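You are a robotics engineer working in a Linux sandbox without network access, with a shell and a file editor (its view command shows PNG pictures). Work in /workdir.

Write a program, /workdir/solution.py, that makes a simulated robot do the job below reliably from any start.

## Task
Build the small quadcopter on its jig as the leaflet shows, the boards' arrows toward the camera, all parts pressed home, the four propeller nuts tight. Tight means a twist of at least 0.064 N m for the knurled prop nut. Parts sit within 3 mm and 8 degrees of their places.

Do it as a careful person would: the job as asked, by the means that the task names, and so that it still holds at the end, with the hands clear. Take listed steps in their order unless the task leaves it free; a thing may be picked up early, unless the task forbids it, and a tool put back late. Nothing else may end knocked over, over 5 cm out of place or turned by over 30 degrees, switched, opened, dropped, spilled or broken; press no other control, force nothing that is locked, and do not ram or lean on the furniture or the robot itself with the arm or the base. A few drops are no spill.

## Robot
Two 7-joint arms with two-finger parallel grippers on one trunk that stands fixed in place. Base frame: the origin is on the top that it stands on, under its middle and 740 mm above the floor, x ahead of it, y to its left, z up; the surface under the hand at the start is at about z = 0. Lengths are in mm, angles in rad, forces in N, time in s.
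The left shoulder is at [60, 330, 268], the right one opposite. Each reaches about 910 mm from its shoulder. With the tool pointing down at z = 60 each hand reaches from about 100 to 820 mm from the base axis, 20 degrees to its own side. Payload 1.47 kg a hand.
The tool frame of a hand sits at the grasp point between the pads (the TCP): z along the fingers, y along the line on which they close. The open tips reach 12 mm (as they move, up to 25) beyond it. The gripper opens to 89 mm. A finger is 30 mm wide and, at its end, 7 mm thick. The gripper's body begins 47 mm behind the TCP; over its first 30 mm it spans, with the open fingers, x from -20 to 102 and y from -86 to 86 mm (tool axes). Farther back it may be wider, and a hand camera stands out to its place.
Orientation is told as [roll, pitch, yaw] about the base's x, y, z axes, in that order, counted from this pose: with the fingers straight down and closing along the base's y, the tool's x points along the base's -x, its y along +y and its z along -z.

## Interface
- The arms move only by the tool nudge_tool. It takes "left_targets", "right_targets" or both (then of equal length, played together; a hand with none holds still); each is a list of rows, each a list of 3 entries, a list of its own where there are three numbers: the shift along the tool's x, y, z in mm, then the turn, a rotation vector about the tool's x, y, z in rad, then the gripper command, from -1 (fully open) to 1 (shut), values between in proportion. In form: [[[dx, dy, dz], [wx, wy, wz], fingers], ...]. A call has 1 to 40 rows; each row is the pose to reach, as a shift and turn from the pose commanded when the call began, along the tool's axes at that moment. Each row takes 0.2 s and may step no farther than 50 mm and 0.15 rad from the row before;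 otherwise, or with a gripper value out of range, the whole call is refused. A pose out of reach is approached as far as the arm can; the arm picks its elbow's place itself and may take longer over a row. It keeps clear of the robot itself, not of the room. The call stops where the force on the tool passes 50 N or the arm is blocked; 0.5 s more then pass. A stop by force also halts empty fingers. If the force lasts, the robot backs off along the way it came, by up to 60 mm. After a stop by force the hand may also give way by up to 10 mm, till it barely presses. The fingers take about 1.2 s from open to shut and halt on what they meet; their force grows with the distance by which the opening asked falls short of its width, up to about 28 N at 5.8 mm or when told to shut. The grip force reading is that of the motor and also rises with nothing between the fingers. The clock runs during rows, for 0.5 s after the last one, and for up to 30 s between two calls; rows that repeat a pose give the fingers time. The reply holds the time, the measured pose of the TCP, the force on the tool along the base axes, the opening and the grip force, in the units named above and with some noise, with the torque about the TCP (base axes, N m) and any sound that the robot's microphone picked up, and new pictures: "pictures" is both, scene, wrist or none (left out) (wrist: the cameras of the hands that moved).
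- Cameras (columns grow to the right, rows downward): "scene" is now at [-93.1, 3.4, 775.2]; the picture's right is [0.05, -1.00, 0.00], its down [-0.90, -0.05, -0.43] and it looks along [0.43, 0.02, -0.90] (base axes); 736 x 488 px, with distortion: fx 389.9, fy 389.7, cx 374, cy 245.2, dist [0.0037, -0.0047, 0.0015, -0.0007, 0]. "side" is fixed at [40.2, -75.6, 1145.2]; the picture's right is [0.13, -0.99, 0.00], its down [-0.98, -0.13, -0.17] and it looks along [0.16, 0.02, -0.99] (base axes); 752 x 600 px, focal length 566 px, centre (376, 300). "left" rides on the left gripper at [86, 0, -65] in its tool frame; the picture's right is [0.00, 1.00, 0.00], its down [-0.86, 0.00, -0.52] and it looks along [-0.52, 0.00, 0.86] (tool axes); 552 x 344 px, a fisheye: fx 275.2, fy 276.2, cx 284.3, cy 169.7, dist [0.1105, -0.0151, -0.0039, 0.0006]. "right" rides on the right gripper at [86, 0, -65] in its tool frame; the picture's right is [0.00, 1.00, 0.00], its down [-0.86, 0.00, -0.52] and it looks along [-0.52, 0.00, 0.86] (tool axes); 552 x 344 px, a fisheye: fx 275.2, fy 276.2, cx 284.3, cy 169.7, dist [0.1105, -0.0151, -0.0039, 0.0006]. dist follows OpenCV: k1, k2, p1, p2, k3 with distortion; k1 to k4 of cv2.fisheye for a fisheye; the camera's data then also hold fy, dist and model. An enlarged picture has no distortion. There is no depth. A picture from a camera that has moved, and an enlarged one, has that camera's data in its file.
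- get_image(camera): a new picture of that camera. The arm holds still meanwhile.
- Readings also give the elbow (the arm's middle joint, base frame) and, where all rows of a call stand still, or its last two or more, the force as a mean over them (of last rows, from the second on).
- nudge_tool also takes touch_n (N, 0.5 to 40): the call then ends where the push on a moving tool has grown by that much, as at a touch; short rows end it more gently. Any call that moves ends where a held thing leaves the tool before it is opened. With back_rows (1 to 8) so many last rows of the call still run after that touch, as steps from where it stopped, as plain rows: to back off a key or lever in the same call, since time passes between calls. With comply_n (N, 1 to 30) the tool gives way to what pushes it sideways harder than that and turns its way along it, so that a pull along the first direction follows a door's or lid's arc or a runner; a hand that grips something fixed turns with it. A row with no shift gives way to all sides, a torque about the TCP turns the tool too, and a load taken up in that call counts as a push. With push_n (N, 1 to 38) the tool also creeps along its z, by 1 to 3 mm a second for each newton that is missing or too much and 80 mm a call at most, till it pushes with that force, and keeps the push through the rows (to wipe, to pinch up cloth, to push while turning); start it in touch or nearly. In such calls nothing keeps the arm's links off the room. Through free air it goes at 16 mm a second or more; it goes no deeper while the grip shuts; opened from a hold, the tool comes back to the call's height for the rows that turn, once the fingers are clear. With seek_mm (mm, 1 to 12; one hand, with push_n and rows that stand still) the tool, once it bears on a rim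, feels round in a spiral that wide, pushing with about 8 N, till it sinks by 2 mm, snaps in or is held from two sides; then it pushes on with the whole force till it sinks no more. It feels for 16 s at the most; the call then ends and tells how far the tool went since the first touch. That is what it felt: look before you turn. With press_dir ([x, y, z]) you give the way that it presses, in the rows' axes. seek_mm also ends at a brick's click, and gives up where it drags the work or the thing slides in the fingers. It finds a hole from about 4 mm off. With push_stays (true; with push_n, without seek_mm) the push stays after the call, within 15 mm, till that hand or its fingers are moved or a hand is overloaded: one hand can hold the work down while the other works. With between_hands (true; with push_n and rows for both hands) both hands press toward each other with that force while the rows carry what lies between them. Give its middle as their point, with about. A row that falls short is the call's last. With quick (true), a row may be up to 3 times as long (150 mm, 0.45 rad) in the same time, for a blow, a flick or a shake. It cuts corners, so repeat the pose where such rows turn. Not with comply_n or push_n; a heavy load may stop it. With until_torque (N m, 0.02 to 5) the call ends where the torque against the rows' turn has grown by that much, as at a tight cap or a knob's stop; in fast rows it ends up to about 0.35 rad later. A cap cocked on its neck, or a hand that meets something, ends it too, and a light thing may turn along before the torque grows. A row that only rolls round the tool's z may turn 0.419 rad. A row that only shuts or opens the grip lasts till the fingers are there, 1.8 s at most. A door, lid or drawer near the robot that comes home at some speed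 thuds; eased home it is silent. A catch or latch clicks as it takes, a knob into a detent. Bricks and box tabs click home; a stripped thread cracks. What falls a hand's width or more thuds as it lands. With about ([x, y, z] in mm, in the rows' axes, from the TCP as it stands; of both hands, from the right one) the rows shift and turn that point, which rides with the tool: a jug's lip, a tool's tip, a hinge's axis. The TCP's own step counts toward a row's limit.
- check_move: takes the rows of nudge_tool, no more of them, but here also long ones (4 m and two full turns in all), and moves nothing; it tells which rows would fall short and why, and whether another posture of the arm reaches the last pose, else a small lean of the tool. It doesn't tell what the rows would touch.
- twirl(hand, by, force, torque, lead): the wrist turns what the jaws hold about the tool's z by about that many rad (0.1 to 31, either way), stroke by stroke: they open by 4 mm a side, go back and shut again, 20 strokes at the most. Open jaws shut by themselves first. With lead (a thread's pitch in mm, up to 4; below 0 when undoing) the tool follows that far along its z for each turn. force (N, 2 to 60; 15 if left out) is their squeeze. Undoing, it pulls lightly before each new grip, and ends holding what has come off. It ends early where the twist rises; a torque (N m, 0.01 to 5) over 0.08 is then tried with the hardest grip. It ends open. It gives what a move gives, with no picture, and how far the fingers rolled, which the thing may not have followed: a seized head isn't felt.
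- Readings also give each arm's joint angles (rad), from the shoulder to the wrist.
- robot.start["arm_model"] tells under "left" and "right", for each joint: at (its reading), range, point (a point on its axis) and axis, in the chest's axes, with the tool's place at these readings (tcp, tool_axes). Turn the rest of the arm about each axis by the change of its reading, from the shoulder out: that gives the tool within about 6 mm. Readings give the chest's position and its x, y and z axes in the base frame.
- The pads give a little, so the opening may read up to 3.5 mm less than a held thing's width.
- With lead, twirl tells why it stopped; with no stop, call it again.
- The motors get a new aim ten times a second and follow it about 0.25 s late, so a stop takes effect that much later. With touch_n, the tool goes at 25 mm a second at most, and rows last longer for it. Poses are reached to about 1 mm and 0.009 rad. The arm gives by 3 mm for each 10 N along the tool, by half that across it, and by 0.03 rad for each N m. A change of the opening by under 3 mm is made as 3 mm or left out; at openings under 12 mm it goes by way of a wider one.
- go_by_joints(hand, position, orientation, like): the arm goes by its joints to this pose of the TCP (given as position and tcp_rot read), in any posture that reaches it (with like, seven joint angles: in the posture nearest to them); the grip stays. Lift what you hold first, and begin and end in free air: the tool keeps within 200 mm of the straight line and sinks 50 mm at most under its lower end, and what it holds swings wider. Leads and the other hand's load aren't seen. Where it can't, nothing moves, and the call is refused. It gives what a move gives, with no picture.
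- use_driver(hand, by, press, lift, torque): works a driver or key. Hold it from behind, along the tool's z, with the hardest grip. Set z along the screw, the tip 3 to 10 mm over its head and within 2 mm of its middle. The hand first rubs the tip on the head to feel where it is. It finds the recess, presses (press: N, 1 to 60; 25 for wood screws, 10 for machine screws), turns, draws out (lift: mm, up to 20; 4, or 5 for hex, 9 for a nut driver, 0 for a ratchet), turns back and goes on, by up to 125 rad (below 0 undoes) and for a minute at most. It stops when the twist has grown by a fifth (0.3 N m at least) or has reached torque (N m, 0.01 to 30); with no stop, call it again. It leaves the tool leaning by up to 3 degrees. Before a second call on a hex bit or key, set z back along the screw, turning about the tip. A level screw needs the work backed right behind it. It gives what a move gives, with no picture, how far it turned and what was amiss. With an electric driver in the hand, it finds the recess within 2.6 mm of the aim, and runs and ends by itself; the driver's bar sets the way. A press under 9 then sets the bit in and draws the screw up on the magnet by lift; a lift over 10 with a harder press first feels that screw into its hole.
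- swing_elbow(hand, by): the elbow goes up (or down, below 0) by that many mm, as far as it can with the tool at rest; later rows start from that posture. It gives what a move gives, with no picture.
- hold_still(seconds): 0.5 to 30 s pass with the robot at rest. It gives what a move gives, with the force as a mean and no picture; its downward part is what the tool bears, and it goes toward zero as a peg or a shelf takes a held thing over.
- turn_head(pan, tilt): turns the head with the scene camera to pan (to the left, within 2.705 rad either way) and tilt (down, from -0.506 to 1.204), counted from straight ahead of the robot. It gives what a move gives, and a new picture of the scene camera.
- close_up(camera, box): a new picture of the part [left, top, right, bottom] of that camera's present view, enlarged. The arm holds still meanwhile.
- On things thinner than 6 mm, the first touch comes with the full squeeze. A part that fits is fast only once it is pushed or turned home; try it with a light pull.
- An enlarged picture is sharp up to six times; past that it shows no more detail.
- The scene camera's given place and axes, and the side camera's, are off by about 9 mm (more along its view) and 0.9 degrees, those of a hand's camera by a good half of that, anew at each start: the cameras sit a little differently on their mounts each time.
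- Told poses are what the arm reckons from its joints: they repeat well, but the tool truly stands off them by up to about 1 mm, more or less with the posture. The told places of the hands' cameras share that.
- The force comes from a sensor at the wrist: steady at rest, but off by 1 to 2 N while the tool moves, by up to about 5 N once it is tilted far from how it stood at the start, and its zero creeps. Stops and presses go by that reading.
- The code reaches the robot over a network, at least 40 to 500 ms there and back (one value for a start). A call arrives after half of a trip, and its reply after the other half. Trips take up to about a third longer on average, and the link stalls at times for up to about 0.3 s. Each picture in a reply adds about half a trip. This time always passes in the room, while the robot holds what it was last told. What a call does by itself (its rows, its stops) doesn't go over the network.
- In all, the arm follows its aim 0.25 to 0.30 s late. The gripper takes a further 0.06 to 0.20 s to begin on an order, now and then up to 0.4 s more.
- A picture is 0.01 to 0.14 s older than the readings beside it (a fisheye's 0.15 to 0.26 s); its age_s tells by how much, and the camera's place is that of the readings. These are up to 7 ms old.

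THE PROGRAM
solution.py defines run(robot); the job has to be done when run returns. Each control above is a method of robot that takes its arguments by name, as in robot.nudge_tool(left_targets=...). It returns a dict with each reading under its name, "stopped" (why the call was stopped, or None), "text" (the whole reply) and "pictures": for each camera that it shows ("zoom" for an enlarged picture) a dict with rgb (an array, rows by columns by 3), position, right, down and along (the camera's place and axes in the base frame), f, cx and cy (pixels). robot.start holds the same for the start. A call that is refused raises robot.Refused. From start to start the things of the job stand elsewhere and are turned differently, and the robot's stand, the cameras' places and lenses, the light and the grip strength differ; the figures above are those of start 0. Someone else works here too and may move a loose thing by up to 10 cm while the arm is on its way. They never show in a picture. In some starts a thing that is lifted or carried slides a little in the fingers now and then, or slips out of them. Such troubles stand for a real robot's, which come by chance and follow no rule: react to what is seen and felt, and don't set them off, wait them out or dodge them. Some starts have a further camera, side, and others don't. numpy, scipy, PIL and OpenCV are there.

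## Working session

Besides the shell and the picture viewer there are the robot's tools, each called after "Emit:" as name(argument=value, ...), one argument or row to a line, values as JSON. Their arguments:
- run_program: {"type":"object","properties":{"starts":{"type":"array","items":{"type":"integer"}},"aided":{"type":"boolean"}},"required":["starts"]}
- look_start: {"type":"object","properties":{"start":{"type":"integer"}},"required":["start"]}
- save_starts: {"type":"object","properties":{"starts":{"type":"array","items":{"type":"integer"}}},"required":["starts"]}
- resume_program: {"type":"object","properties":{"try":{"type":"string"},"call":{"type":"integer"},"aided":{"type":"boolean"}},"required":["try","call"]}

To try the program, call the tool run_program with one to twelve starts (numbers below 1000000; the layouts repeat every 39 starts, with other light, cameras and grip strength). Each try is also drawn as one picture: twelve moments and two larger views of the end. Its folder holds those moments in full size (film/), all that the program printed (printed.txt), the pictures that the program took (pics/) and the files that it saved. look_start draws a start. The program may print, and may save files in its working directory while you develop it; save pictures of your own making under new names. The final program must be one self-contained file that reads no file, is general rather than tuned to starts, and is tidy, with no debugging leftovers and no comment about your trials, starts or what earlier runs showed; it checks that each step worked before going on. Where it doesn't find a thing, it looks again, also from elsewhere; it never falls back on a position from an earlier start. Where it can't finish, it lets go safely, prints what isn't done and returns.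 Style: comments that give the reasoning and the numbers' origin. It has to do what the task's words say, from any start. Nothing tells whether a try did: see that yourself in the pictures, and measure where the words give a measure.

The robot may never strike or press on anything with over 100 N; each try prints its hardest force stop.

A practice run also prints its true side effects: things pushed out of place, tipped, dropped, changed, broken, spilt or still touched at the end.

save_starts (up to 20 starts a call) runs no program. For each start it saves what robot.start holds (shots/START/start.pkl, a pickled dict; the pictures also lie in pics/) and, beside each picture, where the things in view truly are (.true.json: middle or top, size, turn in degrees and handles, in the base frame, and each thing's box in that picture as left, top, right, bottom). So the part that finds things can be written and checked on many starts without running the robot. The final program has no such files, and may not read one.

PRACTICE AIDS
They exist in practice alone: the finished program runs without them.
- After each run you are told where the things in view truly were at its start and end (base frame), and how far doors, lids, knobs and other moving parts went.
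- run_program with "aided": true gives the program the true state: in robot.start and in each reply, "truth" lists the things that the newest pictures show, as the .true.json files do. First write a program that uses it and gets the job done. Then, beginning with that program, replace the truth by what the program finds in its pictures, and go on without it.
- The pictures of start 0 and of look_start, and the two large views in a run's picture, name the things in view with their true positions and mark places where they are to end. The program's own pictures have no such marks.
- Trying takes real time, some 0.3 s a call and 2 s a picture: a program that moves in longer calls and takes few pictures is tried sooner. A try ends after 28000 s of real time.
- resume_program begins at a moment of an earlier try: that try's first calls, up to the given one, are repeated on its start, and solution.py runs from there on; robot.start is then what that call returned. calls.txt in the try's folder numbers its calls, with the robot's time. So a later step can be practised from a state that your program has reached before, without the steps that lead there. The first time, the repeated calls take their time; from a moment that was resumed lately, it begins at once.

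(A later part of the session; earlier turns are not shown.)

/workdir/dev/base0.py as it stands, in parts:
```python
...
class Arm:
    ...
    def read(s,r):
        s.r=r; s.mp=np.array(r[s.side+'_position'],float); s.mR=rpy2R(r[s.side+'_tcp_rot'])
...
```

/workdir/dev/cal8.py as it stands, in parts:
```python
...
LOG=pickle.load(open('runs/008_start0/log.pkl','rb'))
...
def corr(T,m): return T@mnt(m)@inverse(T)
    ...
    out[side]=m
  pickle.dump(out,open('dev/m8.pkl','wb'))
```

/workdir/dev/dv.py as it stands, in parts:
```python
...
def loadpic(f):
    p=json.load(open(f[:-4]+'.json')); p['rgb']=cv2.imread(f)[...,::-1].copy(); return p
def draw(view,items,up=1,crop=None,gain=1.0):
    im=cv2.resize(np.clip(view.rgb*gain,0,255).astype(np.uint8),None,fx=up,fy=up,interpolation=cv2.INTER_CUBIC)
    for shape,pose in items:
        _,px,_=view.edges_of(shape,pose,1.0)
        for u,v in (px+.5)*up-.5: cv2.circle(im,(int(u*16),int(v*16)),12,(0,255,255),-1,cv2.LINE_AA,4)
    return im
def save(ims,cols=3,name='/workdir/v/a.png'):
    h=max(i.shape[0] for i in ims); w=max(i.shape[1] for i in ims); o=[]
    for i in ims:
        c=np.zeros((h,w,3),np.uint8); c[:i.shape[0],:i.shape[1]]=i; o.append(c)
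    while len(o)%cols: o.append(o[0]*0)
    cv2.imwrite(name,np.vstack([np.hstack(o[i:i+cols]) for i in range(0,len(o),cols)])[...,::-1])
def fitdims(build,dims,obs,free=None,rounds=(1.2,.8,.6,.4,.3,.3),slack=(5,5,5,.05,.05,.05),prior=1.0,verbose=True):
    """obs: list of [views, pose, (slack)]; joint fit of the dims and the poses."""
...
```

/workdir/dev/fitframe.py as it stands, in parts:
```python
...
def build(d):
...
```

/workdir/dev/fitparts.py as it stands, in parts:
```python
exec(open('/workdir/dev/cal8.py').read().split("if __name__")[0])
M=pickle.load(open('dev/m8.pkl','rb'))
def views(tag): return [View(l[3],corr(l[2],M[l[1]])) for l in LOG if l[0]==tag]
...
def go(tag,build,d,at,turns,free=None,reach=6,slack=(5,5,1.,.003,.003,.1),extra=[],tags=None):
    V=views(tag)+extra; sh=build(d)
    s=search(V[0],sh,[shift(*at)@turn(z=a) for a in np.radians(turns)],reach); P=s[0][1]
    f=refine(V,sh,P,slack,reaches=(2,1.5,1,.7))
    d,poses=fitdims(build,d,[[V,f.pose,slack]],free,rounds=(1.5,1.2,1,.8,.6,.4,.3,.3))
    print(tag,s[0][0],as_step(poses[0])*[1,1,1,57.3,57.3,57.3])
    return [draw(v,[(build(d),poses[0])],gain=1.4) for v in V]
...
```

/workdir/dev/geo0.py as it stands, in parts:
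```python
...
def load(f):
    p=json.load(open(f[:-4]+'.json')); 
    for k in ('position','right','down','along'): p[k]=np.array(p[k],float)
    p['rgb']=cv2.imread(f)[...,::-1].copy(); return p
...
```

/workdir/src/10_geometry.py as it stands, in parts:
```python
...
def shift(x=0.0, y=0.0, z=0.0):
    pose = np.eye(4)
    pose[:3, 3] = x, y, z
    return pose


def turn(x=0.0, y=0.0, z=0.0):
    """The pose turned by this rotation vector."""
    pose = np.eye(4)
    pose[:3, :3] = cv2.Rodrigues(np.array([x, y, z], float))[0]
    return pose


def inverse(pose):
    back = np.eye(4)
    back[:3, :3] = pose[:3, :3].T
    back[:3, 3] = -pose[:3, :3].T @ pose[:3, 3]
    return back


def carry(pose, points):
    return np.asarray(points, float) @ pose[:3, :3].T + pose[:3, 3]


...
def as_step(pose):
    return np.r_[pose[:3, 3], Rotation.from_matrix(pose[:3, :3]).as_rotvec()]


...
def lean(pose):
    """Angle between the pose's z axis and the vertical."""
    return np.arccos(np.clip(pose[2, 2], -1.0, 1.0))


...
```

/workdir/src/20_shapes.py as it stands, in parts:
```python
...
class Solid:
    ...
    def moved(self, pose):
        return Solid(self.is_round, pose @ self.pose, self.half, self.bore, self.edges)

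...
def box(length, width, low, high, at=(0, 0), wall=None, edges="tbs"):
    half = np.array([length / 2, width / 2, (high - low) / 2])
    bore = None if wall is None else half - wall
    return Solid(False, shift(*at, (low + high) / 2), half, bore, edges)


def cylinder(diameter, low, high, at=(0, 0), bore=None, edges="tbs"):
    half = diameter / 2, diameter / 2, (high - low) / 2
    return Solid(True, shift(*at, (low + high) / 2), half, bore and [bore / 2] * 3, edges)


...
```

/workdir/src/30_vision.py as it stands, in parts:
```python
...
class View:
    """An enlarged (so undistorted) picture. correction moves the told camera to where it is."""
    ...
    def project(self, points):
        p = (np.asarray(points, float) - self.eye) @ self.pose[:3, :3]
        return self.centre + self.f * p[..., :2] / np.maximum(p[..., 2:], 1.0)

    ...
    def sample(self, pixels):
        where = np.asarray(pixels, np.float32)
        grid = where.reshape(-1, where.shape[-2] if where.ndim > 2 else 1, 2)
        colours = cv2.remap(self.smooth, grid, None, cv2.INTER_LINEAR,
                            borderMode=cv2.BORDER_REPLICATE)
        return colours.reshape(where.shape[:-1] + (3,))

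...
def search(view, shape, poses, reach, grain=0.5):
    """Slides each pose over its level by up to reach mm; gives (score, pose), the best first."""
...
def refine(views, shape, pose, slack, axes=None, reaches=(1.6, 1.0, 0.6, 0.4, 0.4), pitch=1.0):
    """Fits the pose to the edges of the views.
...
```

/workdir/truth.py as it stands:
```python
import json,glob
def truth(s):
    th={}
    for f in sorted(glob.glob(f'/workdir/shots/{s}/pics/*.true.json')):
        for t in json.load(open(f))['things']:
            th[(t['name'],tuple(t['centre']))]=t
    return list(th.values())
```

View /workdir/v/a.png

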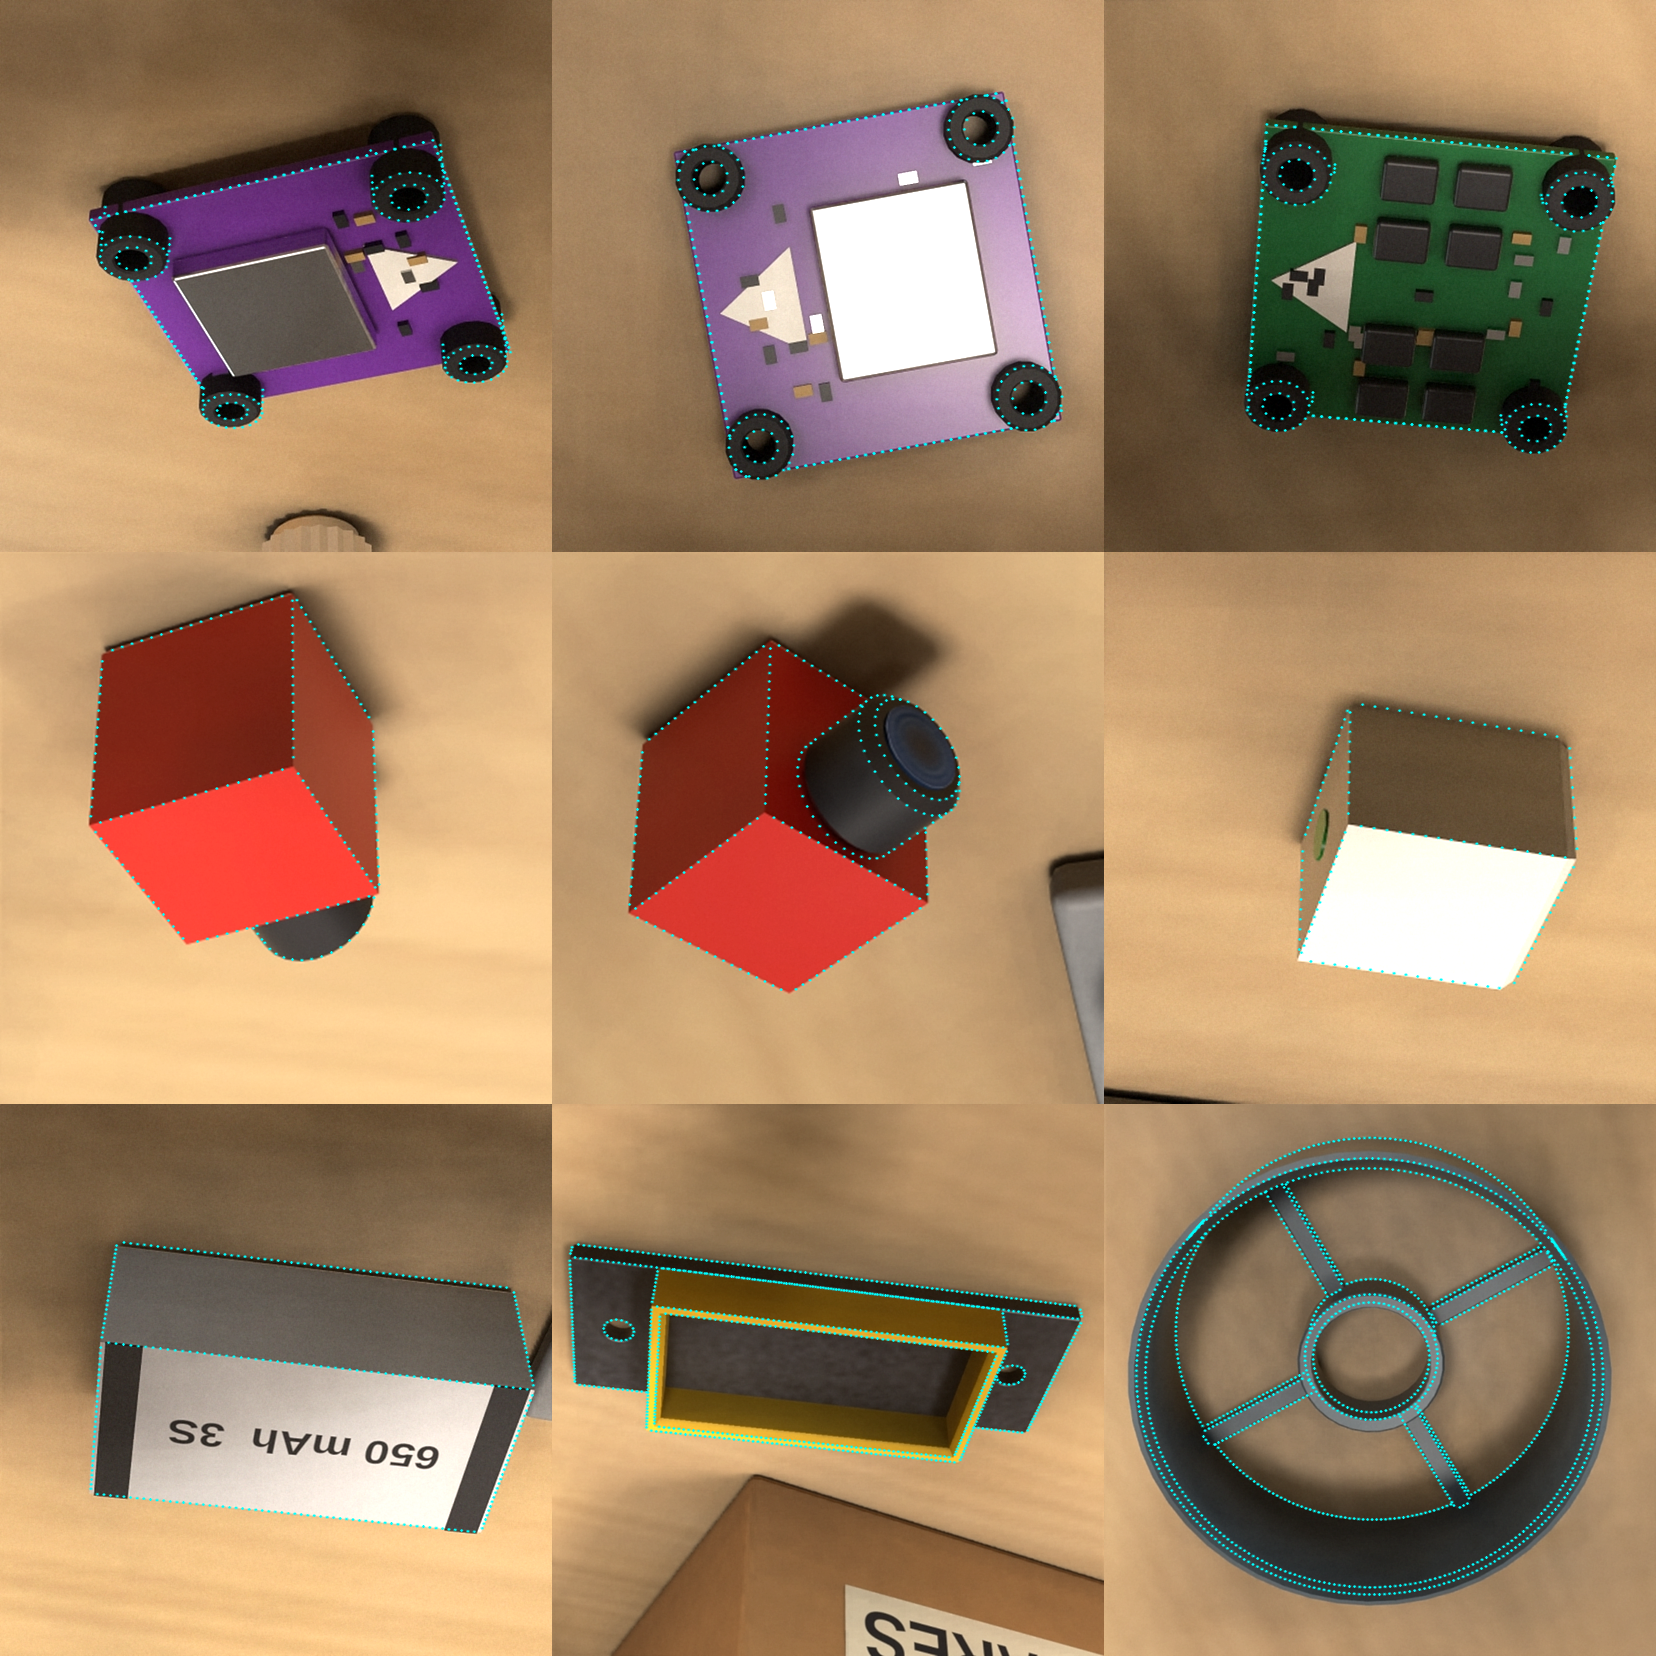

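```bash
cd /workdir; python3 -c "
from truth import truth
for t in truth(0): print({k:v for k,v in t.items() if k not in('box',)})
"; cat runs/004_start0/calls.txt | cut -c1-150 | head -60; python3 -c "
import pickle
L=pickle.load(open('runs/006_start0/log.pkl','rb')); print([(i,l[0]) for i,l in enumerate(L)])"
```

```text
{'name': 'speed control board', 'centre': [58.0, -86.0, 5.0], 'size': [38.0, 38.0, 9.0], 'yaw': -132.0, 'tilt': 0, 'foot_top_z': [0.0, 9.0]}
{'name': 'flight control board', 'centre': [64.0, -219.0, 5.0], 'size': [38.0, 38.0, 9.0], 'yaw': 56.0, 'tilt': 0, 'foot_top_z': [0.0, 9.0]}
{'name': 'video board', 'centre': [180.0, -185.0, 5.0], 'size': [38.0, 38.0, 9.0], 'yaw': 27.0, 'tilt': 0, 'foot_top_z': [0.0, 9.0]}
{'name': 'orange propeller', 'centre': [368.0, -204.0, 20.0], 'size': [76.0, 15.0, 9.0], 'yaw': 7.0, 'tilt': 0, 'foot_top_z': [15.0, 24.0]}
{'name': 'teal propeller', 'centre': [381.0, -303.0, 20.0], 'size': [76.0, 15.0, 9.0], 'yaw': 7.0, 'tilt': 0, 'foot_top_z': [15.0, 24.0]}
{'name': 'orange propeller', 'centre': [387.0, -353.0, 20.0], 'size': [76.0, 15.0, 9.0], 'yaw': 7.0, 'tilt': 0, 'foot_top_z': [15.0, 24.0]}
{'name': 'teal propeller', 'centre': [374.0, -254.0, 20.0], 'size': [76.0, 15.0, 9.0], 'yaw': 7.0, 'tilt': 0, 'foot_top_z': [15.0, 24.0]}
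{'name': 'camera', 'centre': [274.0, 144.0, 11.0], 'size': [19.0, 28.0, 21.0], 'yaw': 113.0, 'tilt': 0, 'foot_top_z': [0.0, 21.0]}
{'name': 'receiver', 'centre': [205.0, -15.0, 6.0], 'size': [18.0, 12.0, 18.0], 'yaw': -14.0, 'tilt': 90, 'foot_top_z': [0.0, 12.0]}
{'name': 'battery deck', 'centre': [573.0, 241.0, 7.0], 'size': [36.0, 98.0, 14.0], 'yaw': 2.0, 'tilt': 0, 'foot_top_z': [0.0, 14.0]}
{'name': 'small battery', 'centre': [391.0, -121.0, 12.0], 'size': [30.0, 60.0, 23.0], 'yaw': 172.0, 'tilt': 0, 'foot_top_z': [0.0, 23.0]}
{'name': 'antenna', 'centre': [417.0, -432.0, 12.0], 'size': [17.0, 17.0, 66.0], 'yaw': -65.0, 'tilt': 74, 'foot_top_z': [-9.0, 33.0]}
{'name': 'propeller guard', 'centre': [174.0, 170.0, 15.0], 'size': [88.0, 85.0, 30.0], 'yaw': -81.0, 'tilt': 0, 'foot_top_z': [0.0, 30.0]}
{'name': 'knurled prop nut', 'centre': [197.0, 43.0, 7.0], 'size': [17.0, 16.0, 14.0], 'yaw': -115.0, 'tilt': 0, 'foot_top_z': [0.0, 14.0]}
{'name': 'propeller guard', 'centre': [288.0, 374.0, 15.0], 'size': [88.0, 85.0, 30.0], 'yaw': 131.0, 'tilt': 0, 'foot_top_z': [0.0, 30.0]}
{'name': 'knurled prop nut', 'centre': [273.0, -215.0, 7.0], 'size': [17.0, 16.0, 14.0], 'yaw': -170.0, 'tilt': 0, 'foot_top_z': [0.0, 14.0]}
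1 2.7 s nudge_tool
2 3.6 s nudge_tool
3 6.1 s nudge_tool
4 7.4 s nudge_tool
5 7.6 s close_up
6 9.1 s nudge_tool
7 10.8 s nudge_tool
8 12.3 s nudge_tool
9 12.6 s close_up
10 14.0 s nudge_tool
11 15.8 s nudge_tool
12 17.1 s nudge_tool
13 17.3 s close_up
14 18.8 s nudge_tool
15 20.4 s nudge_tool
16 21.7 s nudge_tool
17 21.9 s close_up
18 23.4 s nudge_tool
19 25.8 s nudge_tool
20 27.1 s nudge_tool
21 27.3 s close_up
22 28.8 s nudge_tool
23 30.7 s nudge_tool
24 32.1 s nudge_tool
25 32.3 s close_up
26 33.7 s nudge_tool
27 36.0 s nudge_tool
28 37.2 s nudge_tool
29 37.4 s close_up
30 38.7 s nudge_tool
31 40.4 s nudge_tool
32 41.5 s nudge_tool
33 41.8 s close_up
34 44.0 s nudge_tool
35 45.0 s nudge_tool
36 47.8 s nudge_tool
37 48.9 s nudge_tool
38 49.1 s close_up
39 50.4 s nudge_tool
40 52.3 s nudge_tool
41 53.5 s nudge_tool
42 53.7 s close_up
43 55.0 s nudge_tool
44 56.5 s nudge_tool
45 57.6 s nudge_tool
46 57.9 s close_up
47 59.1 s nudge_tool
48 61.3 s nudge_tool
49 62.4 s nudge_tool
50 62.6 s close_up
[(0, 'right'), (1, 'right'), (2, 'right'), (3, 'right'), (4, 'right'), (5, 'right'), (6, 'right'), (7, 'right'), (8, 'right'), (9, 'right'), (10, 'right'), (11, 'right'), (12, 'right'), (13, 'right'), (14, 'right'), (15, 'right'), (16, 'right'), (17, 'right'), (18, 'right'), (19, 'right'), (20, 'right'), (21, 'right'), (22, 'right'), (23, 'right'), (24, 'right'), (25, 'right')]
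```

```bash
cd /workdir; cat > dev/fitparts2.py <<'EOF'
exec(open('/workdir/dev/fitparts.py').read().split("if __name__=='__main__':\n    ims")[0])
L6=pickle.load(open('runs/006_start0/log.pkl','rb'))
def v6(i):
    l=L6[i]; T=shift(*l[1]); T[:3,:3]=l[2]; return View(l[3],corr(T,M['right']))
save([cv2.resize(np.clip(v6(i).rgb*1.3,0,255).astype(np.uint8),(276,276)) for i in range(15,26)]+[cv2.resize(loadpic(f)['rgb'],(276,276)) for f in sorted(glob.glob('runs/004_start0/pics/*zoom.png'))],6,'v/b.png')
def guard(d):
    S=[cylinder(d['D'],d['z0'],30,bore=d['Di'],edges='tbsh'),cylinder(d['Di']+.2,d['z0'],d['z0']+.05,bore=d['Di'],edges='h'),cylinder(d['d'],0,d['hh'],bore=d['di'],edges='tbh')]
    for k in range(4): S+=[box(26,d['sw'],d['s0'],d['s1'],(27.5,0),edges='tb').moved(turn(z=k*np.pi/2))]
    return S
ims=go('guard',guard,dict(D=88,Di=85,z0=0,d=28,di=23.6,hh=10,sw=3.5,s0=0,s1=3),(288,374,0),range(0,90,3))
save(ims,1)
EOF
python3 dev/fitparts2.py
```

```text
D=87.04(0.13) Di=84.77(0.13) z0=2.76(0.10) d=28.13(0.06) di=23.72(0.05) hh=11.70(0.07) sw=3.42(0.03) s0=1.29(0.15) s1=3.14(0.08)
inl [0.64]
guard 0.6583419 [287.59 373.52   2.95  -0.02  -0.19  86.59]
```

View /workdir/v/a.png

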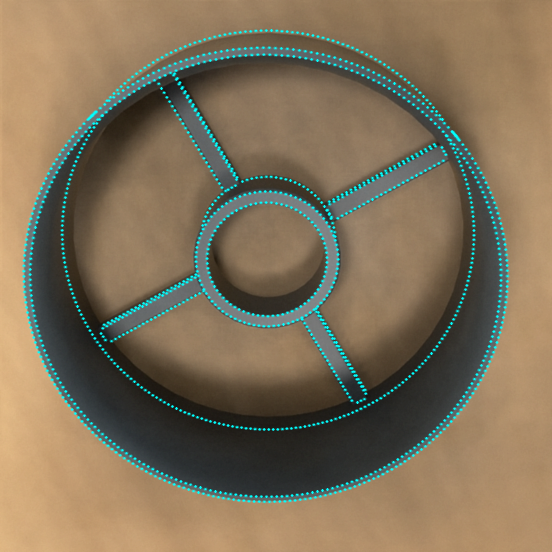

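View /workdir/v/b.png

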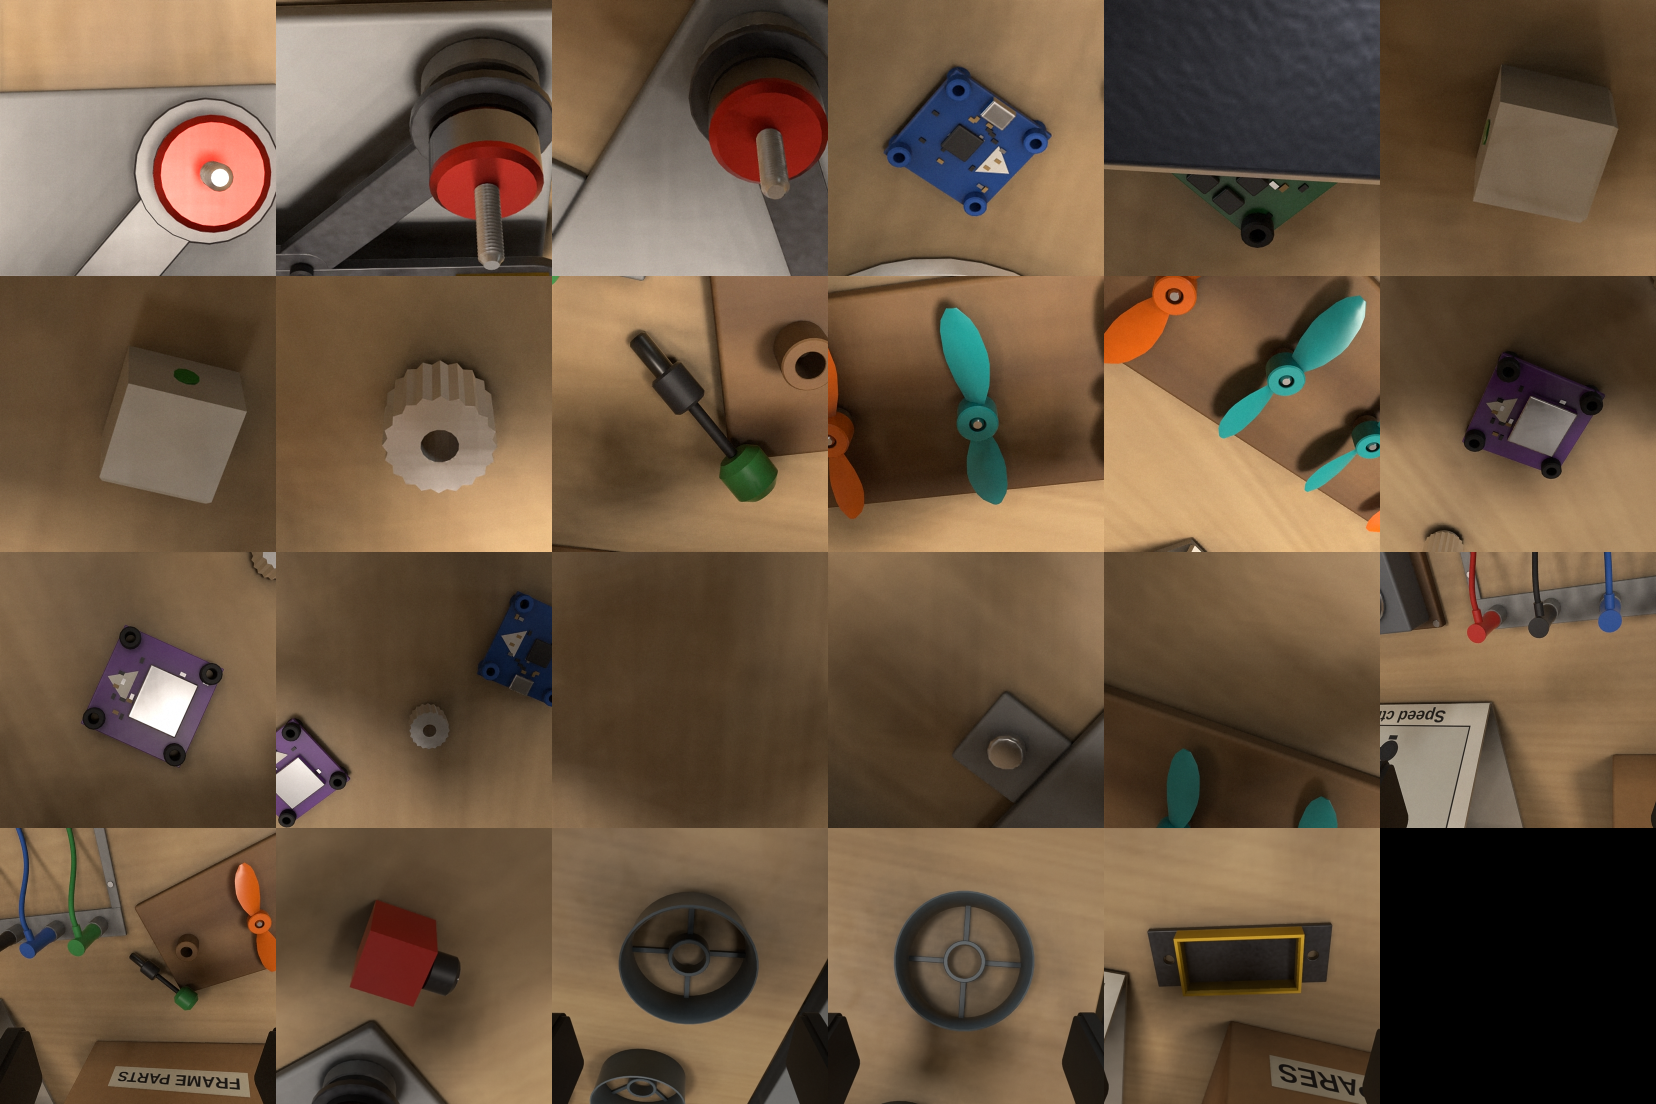

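```bash
cd /workdir; cat > dev/fitparts3.py <<'EOF'
exec(open('/workdir/dev/fitparts2.py').read().split("save([cv2")[0])
def guard(d):
    S=[cylinder(d['D'],d['z0'],26,bore=d['Di'],edges='b'),cylinder(d['T'],29.7,30,bore=d['Ti'],edges='th'),cylinder(d['Di']+.2,d['z0'],d['z0']+.05,bore=d['Di'],edges='h'),cylinder(d['d'],0,d['hh'],bore=d['di'],edges='tbh'),cylinder(d['di']+.2,0,.05,bore=d['di'],edges='h')]
    for k in range(4): S+=[box(26,d['sw'],d['s0'],d['s1'],(27.5,0),edges='t').moved(turn(z=k*np.pi/2))]
    return S
G=dict(D=85,Di=82,T=88,Ti=85.6,z0=0,d=28.3,di=23.8,hh=12,sw=3.5,s0=0,s1=3)
V=views('guard'); P=shift(287.6,373.5,0)@turn(z=np.radians(86.5))
fs=sorted(glob.glob('runs/004_start0/pics/*zoom.png'))[-3:-1]; obs=[[V,P,(5,5,.5,.003,.003,.1)]]
for f in fs:
    v=View(loadpic(f)); s=search(v,guard(G),[shift(174,170,z)@turn(z=np.radians(a)) for a in range(0,90,3) for z in (-3,0,3)],15); print(s[0][0]); obs.append([[v],s[0][1],(5,5,3,.02,.02,.1)])
d,poses=fitdims(guard,G,obs,[k for k in G if k!='s0'],rounds=(2,1.5,1.2,1,.8,.6,.4,.3,.3))
print([as_step(p) for p in poses])
ims=[draw(o[0][0],[(guard(d),p)],gain=1.5) for o,p in zip(obs,poses)]
def nut(d): return [cylinder(d['D'],0,d['h'],bore=d['b'],edges='tbsh')]
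def go2(V,build,d,P,slack,free=None):
    f=refine(V,build(d),P,slack,reaches=(3,2,1.5,1,.7))
    d,poses=fitdims(build,d,[[V,f.pose,slack]],free,rounds=(1.5,1.2,1,.8,.6,.4,.3,.3)); print(as_step(poses[0]),lean(poses[0])*57.3)
    return [draw(v,[(build(d),poses[0])],gain=1.4) for v in V]
s=search(views('nut')[0],nut(dict(D=16,h=14,b=5.5)),[shift(273,-215,0)],6)
ims+=go2(views('nut'),nut,dict(D=16,h=14,b=5.5),s[0][1],(5,5,.3,.003,.003,.1))
def ant(d): return [cylinder(d['pd'],1,d['p1'],edges='sb'),cylinder(d['cd'],d['p1']+1,d['c1'],edges='tbs'),cylinder(d['sd'],d['c1'],d['h0']-3,edges='s'),cylinder(d['hd'],d['h0'],d['h1'],edges='tbs'),cylinder(d['td'],d['h1'],66,edges='t')]
A=dict(pd=7.5,p1=16,cd=13,c1=31,sd=4,h0=53,h1=63,hd=16,td=10)
V=views('antenna')+[v6(23)]
c=[shift(417,-432,z)@turn(z=np.radians(a))@turn(y=np.radians(t))@shift(z=-33) for a in range(0,360,4) for t in (74,) for z in (12,)]
s=search(V[0],ant(A),c,8); print(s[0][0])
ims+=go2(V,ant,A,s[0][1],(5,5,5,.1,.1,.1))
def prop(d): return [cylinder(d['D'],0,d['h']-.5,bore=d['b'],edges='bs'),cylinder(d['Dt'],0,d['h'],bore=d['b'],edges='th')]
V=views('prop'); Pd=dict(D=13,Dt=12,h=9,b=5.6)
s=search(V[0],prop(Pd),[shift(381,-303,15)],6)
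ims+=go2(V,prop,Pd,s[0][1],(5,5,1,.003,.003,.1))
V=views('video')
def board(d):
    S=[box(38,38,d['z0'],d['z1'],edges='tb')]
    for at in STACK_PINS: S+=[cylinder(d['gd'],0.5,8.5,at,d['hd'],'s'),cylinder(d['gt'],0,9,at,d['hd'],'th')]
    return S
ims+=go2(V,board,dict(z0=3.7,z1=5.3,gd=7.8,gt=7,hd=3.75),shift(179.75,-183.4,0)@turn(z=.478),(5,5,1,.003,.003,.1))[:1]
save(ims,3)
EOF
python3 dev/fitparts3.py
```

```text
Traceback (most recent call last):
  File "/workdir/dev/fitparts3.py", line 10, in <module>
    v=View(loadpic(f)); s=search(v,guard(G),[shift(174,170,z)@turn(z=np.radians(a)) for a in range(0,90,3) for z in (-3,0,3)],15); print(s[0][0]); obs.append([[v],s[0][1],(5,5,3,.02,.02,.1)])
                                                                                                                                         ~^^^
IndexError: list index out of range
```

View /workdir/v/a.png

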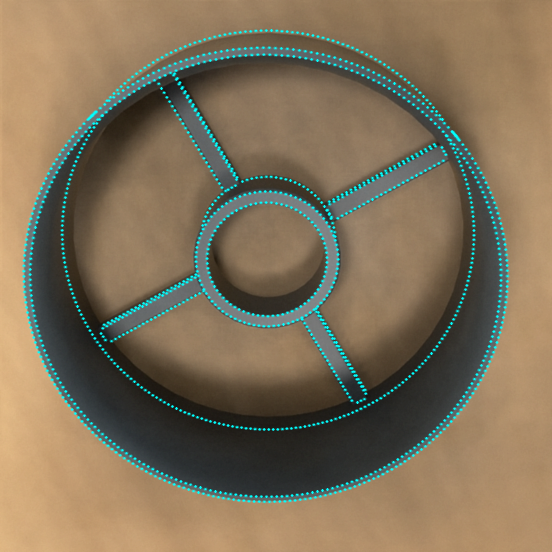

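```bash
cd /workdir; sed -i 's/shift(174,170,z)/shift(288,374,z)/' dev/fitparts3.py; python3 dev/fitparts3.py
```

```text
0.6980404
0.7290217
D=85.70(0.10) Di=81.25(0.10) T=87.18(0.10) Ti=84.92(0.09) z0=0.24(0.10) d=28.22(0.04) di=23.78(0.04) hh=11.87(0.05) sw=3.74(0.02) s1=2.93(0.06)
inl [0.85, 0.51, 0.83]
[array([287.57, 373.56,   2.71,   0.  ,  -0.  ,   1.51]), array([283.62, 372.67,   0.46,   0.  ,  -0.01,   1.52]), array([284.64, 372.69,   3.37,   0.01,  -0.02,   1.52])]
D=16.32(0.10) h=14.25(0.99) b=5.63(0.05)
inl [0.56]
[ 273.32 -214.43    0.27   -0.     -0.      0.  ] 0.21120091148240153
0.4780685
pd=6.47(0.04) p1=15.46(0.05) cd=12.01(0.03) c1=31.73(0.07) sd=4.10(0.04) h0=53.05(0.06) h1=63.22(0.06) hd=16.64(0.04) td=10.46(0.20)
inl [0.58, 0.52]
[ 391.23 -452.71    6.62   -0.48    1.27    0.59] 76.45540454396779
D=13.68(0.07) Dt=12.63(0.04) h=8.51(0.06) b=5.60(0.05)
inl [1.0, 0.8]
[ 380.69 -302.36   15.68    0.     -0.     -0.  ] 0.15952303790466402
z0=4.05(0.03) z1=5.43(0.02) gd=7.57(0.04) gt=7.44(0.02) hd=3.62(0.03)
inl [0.82, 0.47]
[ 179.83 -183.27   -0.18    0.      0.      0.48] 0.12211734839636154
```

View /workdir/v/a.png

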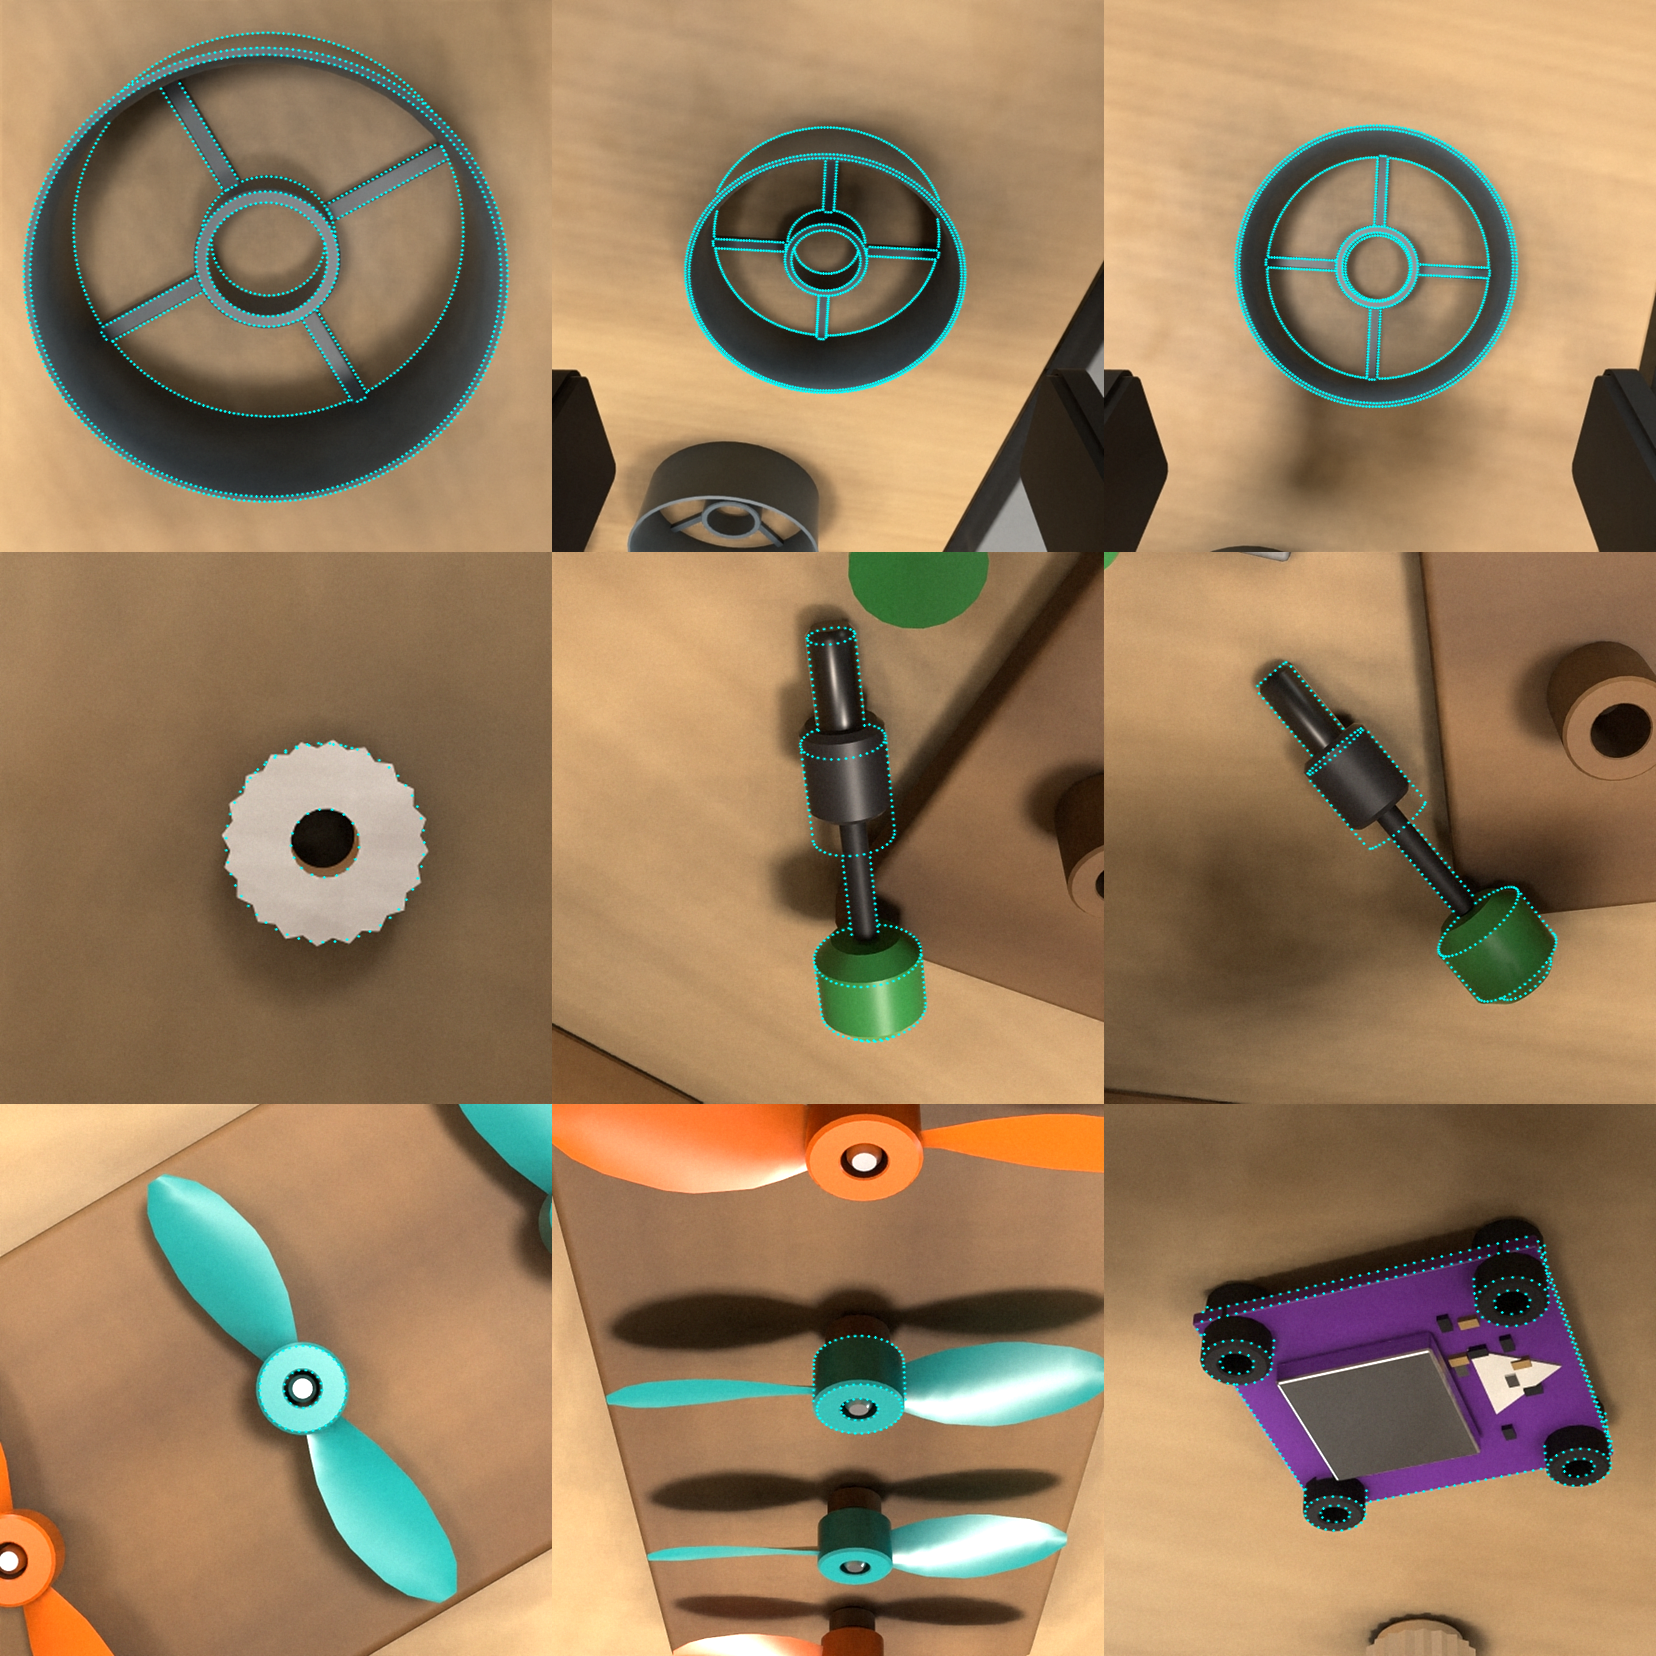

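```bash
cd /workdir; sed -i 's/c1=31,/c1=27.5,/; s/pd=7.5,p1=16,cd=13/pd=6.6,p1=15,cd=12/' dev/fitparts3.py; python3 dev/fitparts3.py | grep -A2 "^pd"; cat > dev/grip.py <<'EOF'
exec(open('/workdir/dev/cal8.py').read().split("if __name__")[0])
M=pickle.load(open('dev/m8.pkl','rb')); ims=[]
F=[l for l in LOG if l[0]=='fingers']
for l,(plane,off,rng) in zip([F[0],F[1],F[2],F[3],F[4],F[5]],[('y',17,50),('y',0,125),('x',15,50),('x',15,125),('x',15,125),('x',15,125)]):
    v=View(l[3],corr(l[2],M['left'])); T=shift(0,-1.3,0)@l[4]; e=carry(inverse(T),v.eye); print(e,l[5])
    k=300/rng; u,w=np.meshgrid((np.arange(600)-300)/k,35-np.arange(600)[::-1]/k)
    P=np.stack([u,0*u+off*np.sign(e[1]),w],-1) if plane=='y' else np.stack([0*u+off*np.sign(e[0]),u,w],-1)
    im=np.clip((v.sample(v.project(carry(T,P)))/255)**.5*255,0,255).astype(np.uint8); st=10 if rng<100 else 20
    for a in range(-120,121,st):
        x=int(a*k+300); cv2.line(im,(x,0),(x,599),(0,255,255),1); cv2.putText(im,str(a),(x,595),0,.35,(255,255,0))
    for a in range(-220,41,st):
        y=int(599-(35-a)*k); cv2.line(im,(0,y),(599,y),(0,255,255),1); cv2.putText(im,str(a),(0,y),0,.35,(255,255,0))
    ims.append(im)
save(ims,3)
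EOF
python3 dev/grip.py
```

```text
pd=6.48(0.03) p1=14.62(0.05) cd=11.97(0.04) c1=26.81(0.06) sd=4.08(0.03) h0=53.09(0.06) h1=63.33(0.06) hd=16.59(0.04) td=10.59(0.20)
inl [0.63, 0.49]
[ 391.21 -452.75    6.46   -0.47    1.27    0.59] 76.33006527860809
[ -4.23 297.76 -61.42] 19.9
[ -4.33 297.76 -61.42] 19.9
[297.05   4.99 -62.44] 19.9
[296.95   4.98 -62.54] 19.9
[296.95   4.98 -62.54] 44.8
[296.95   4.98 -62.54] 88.9
```

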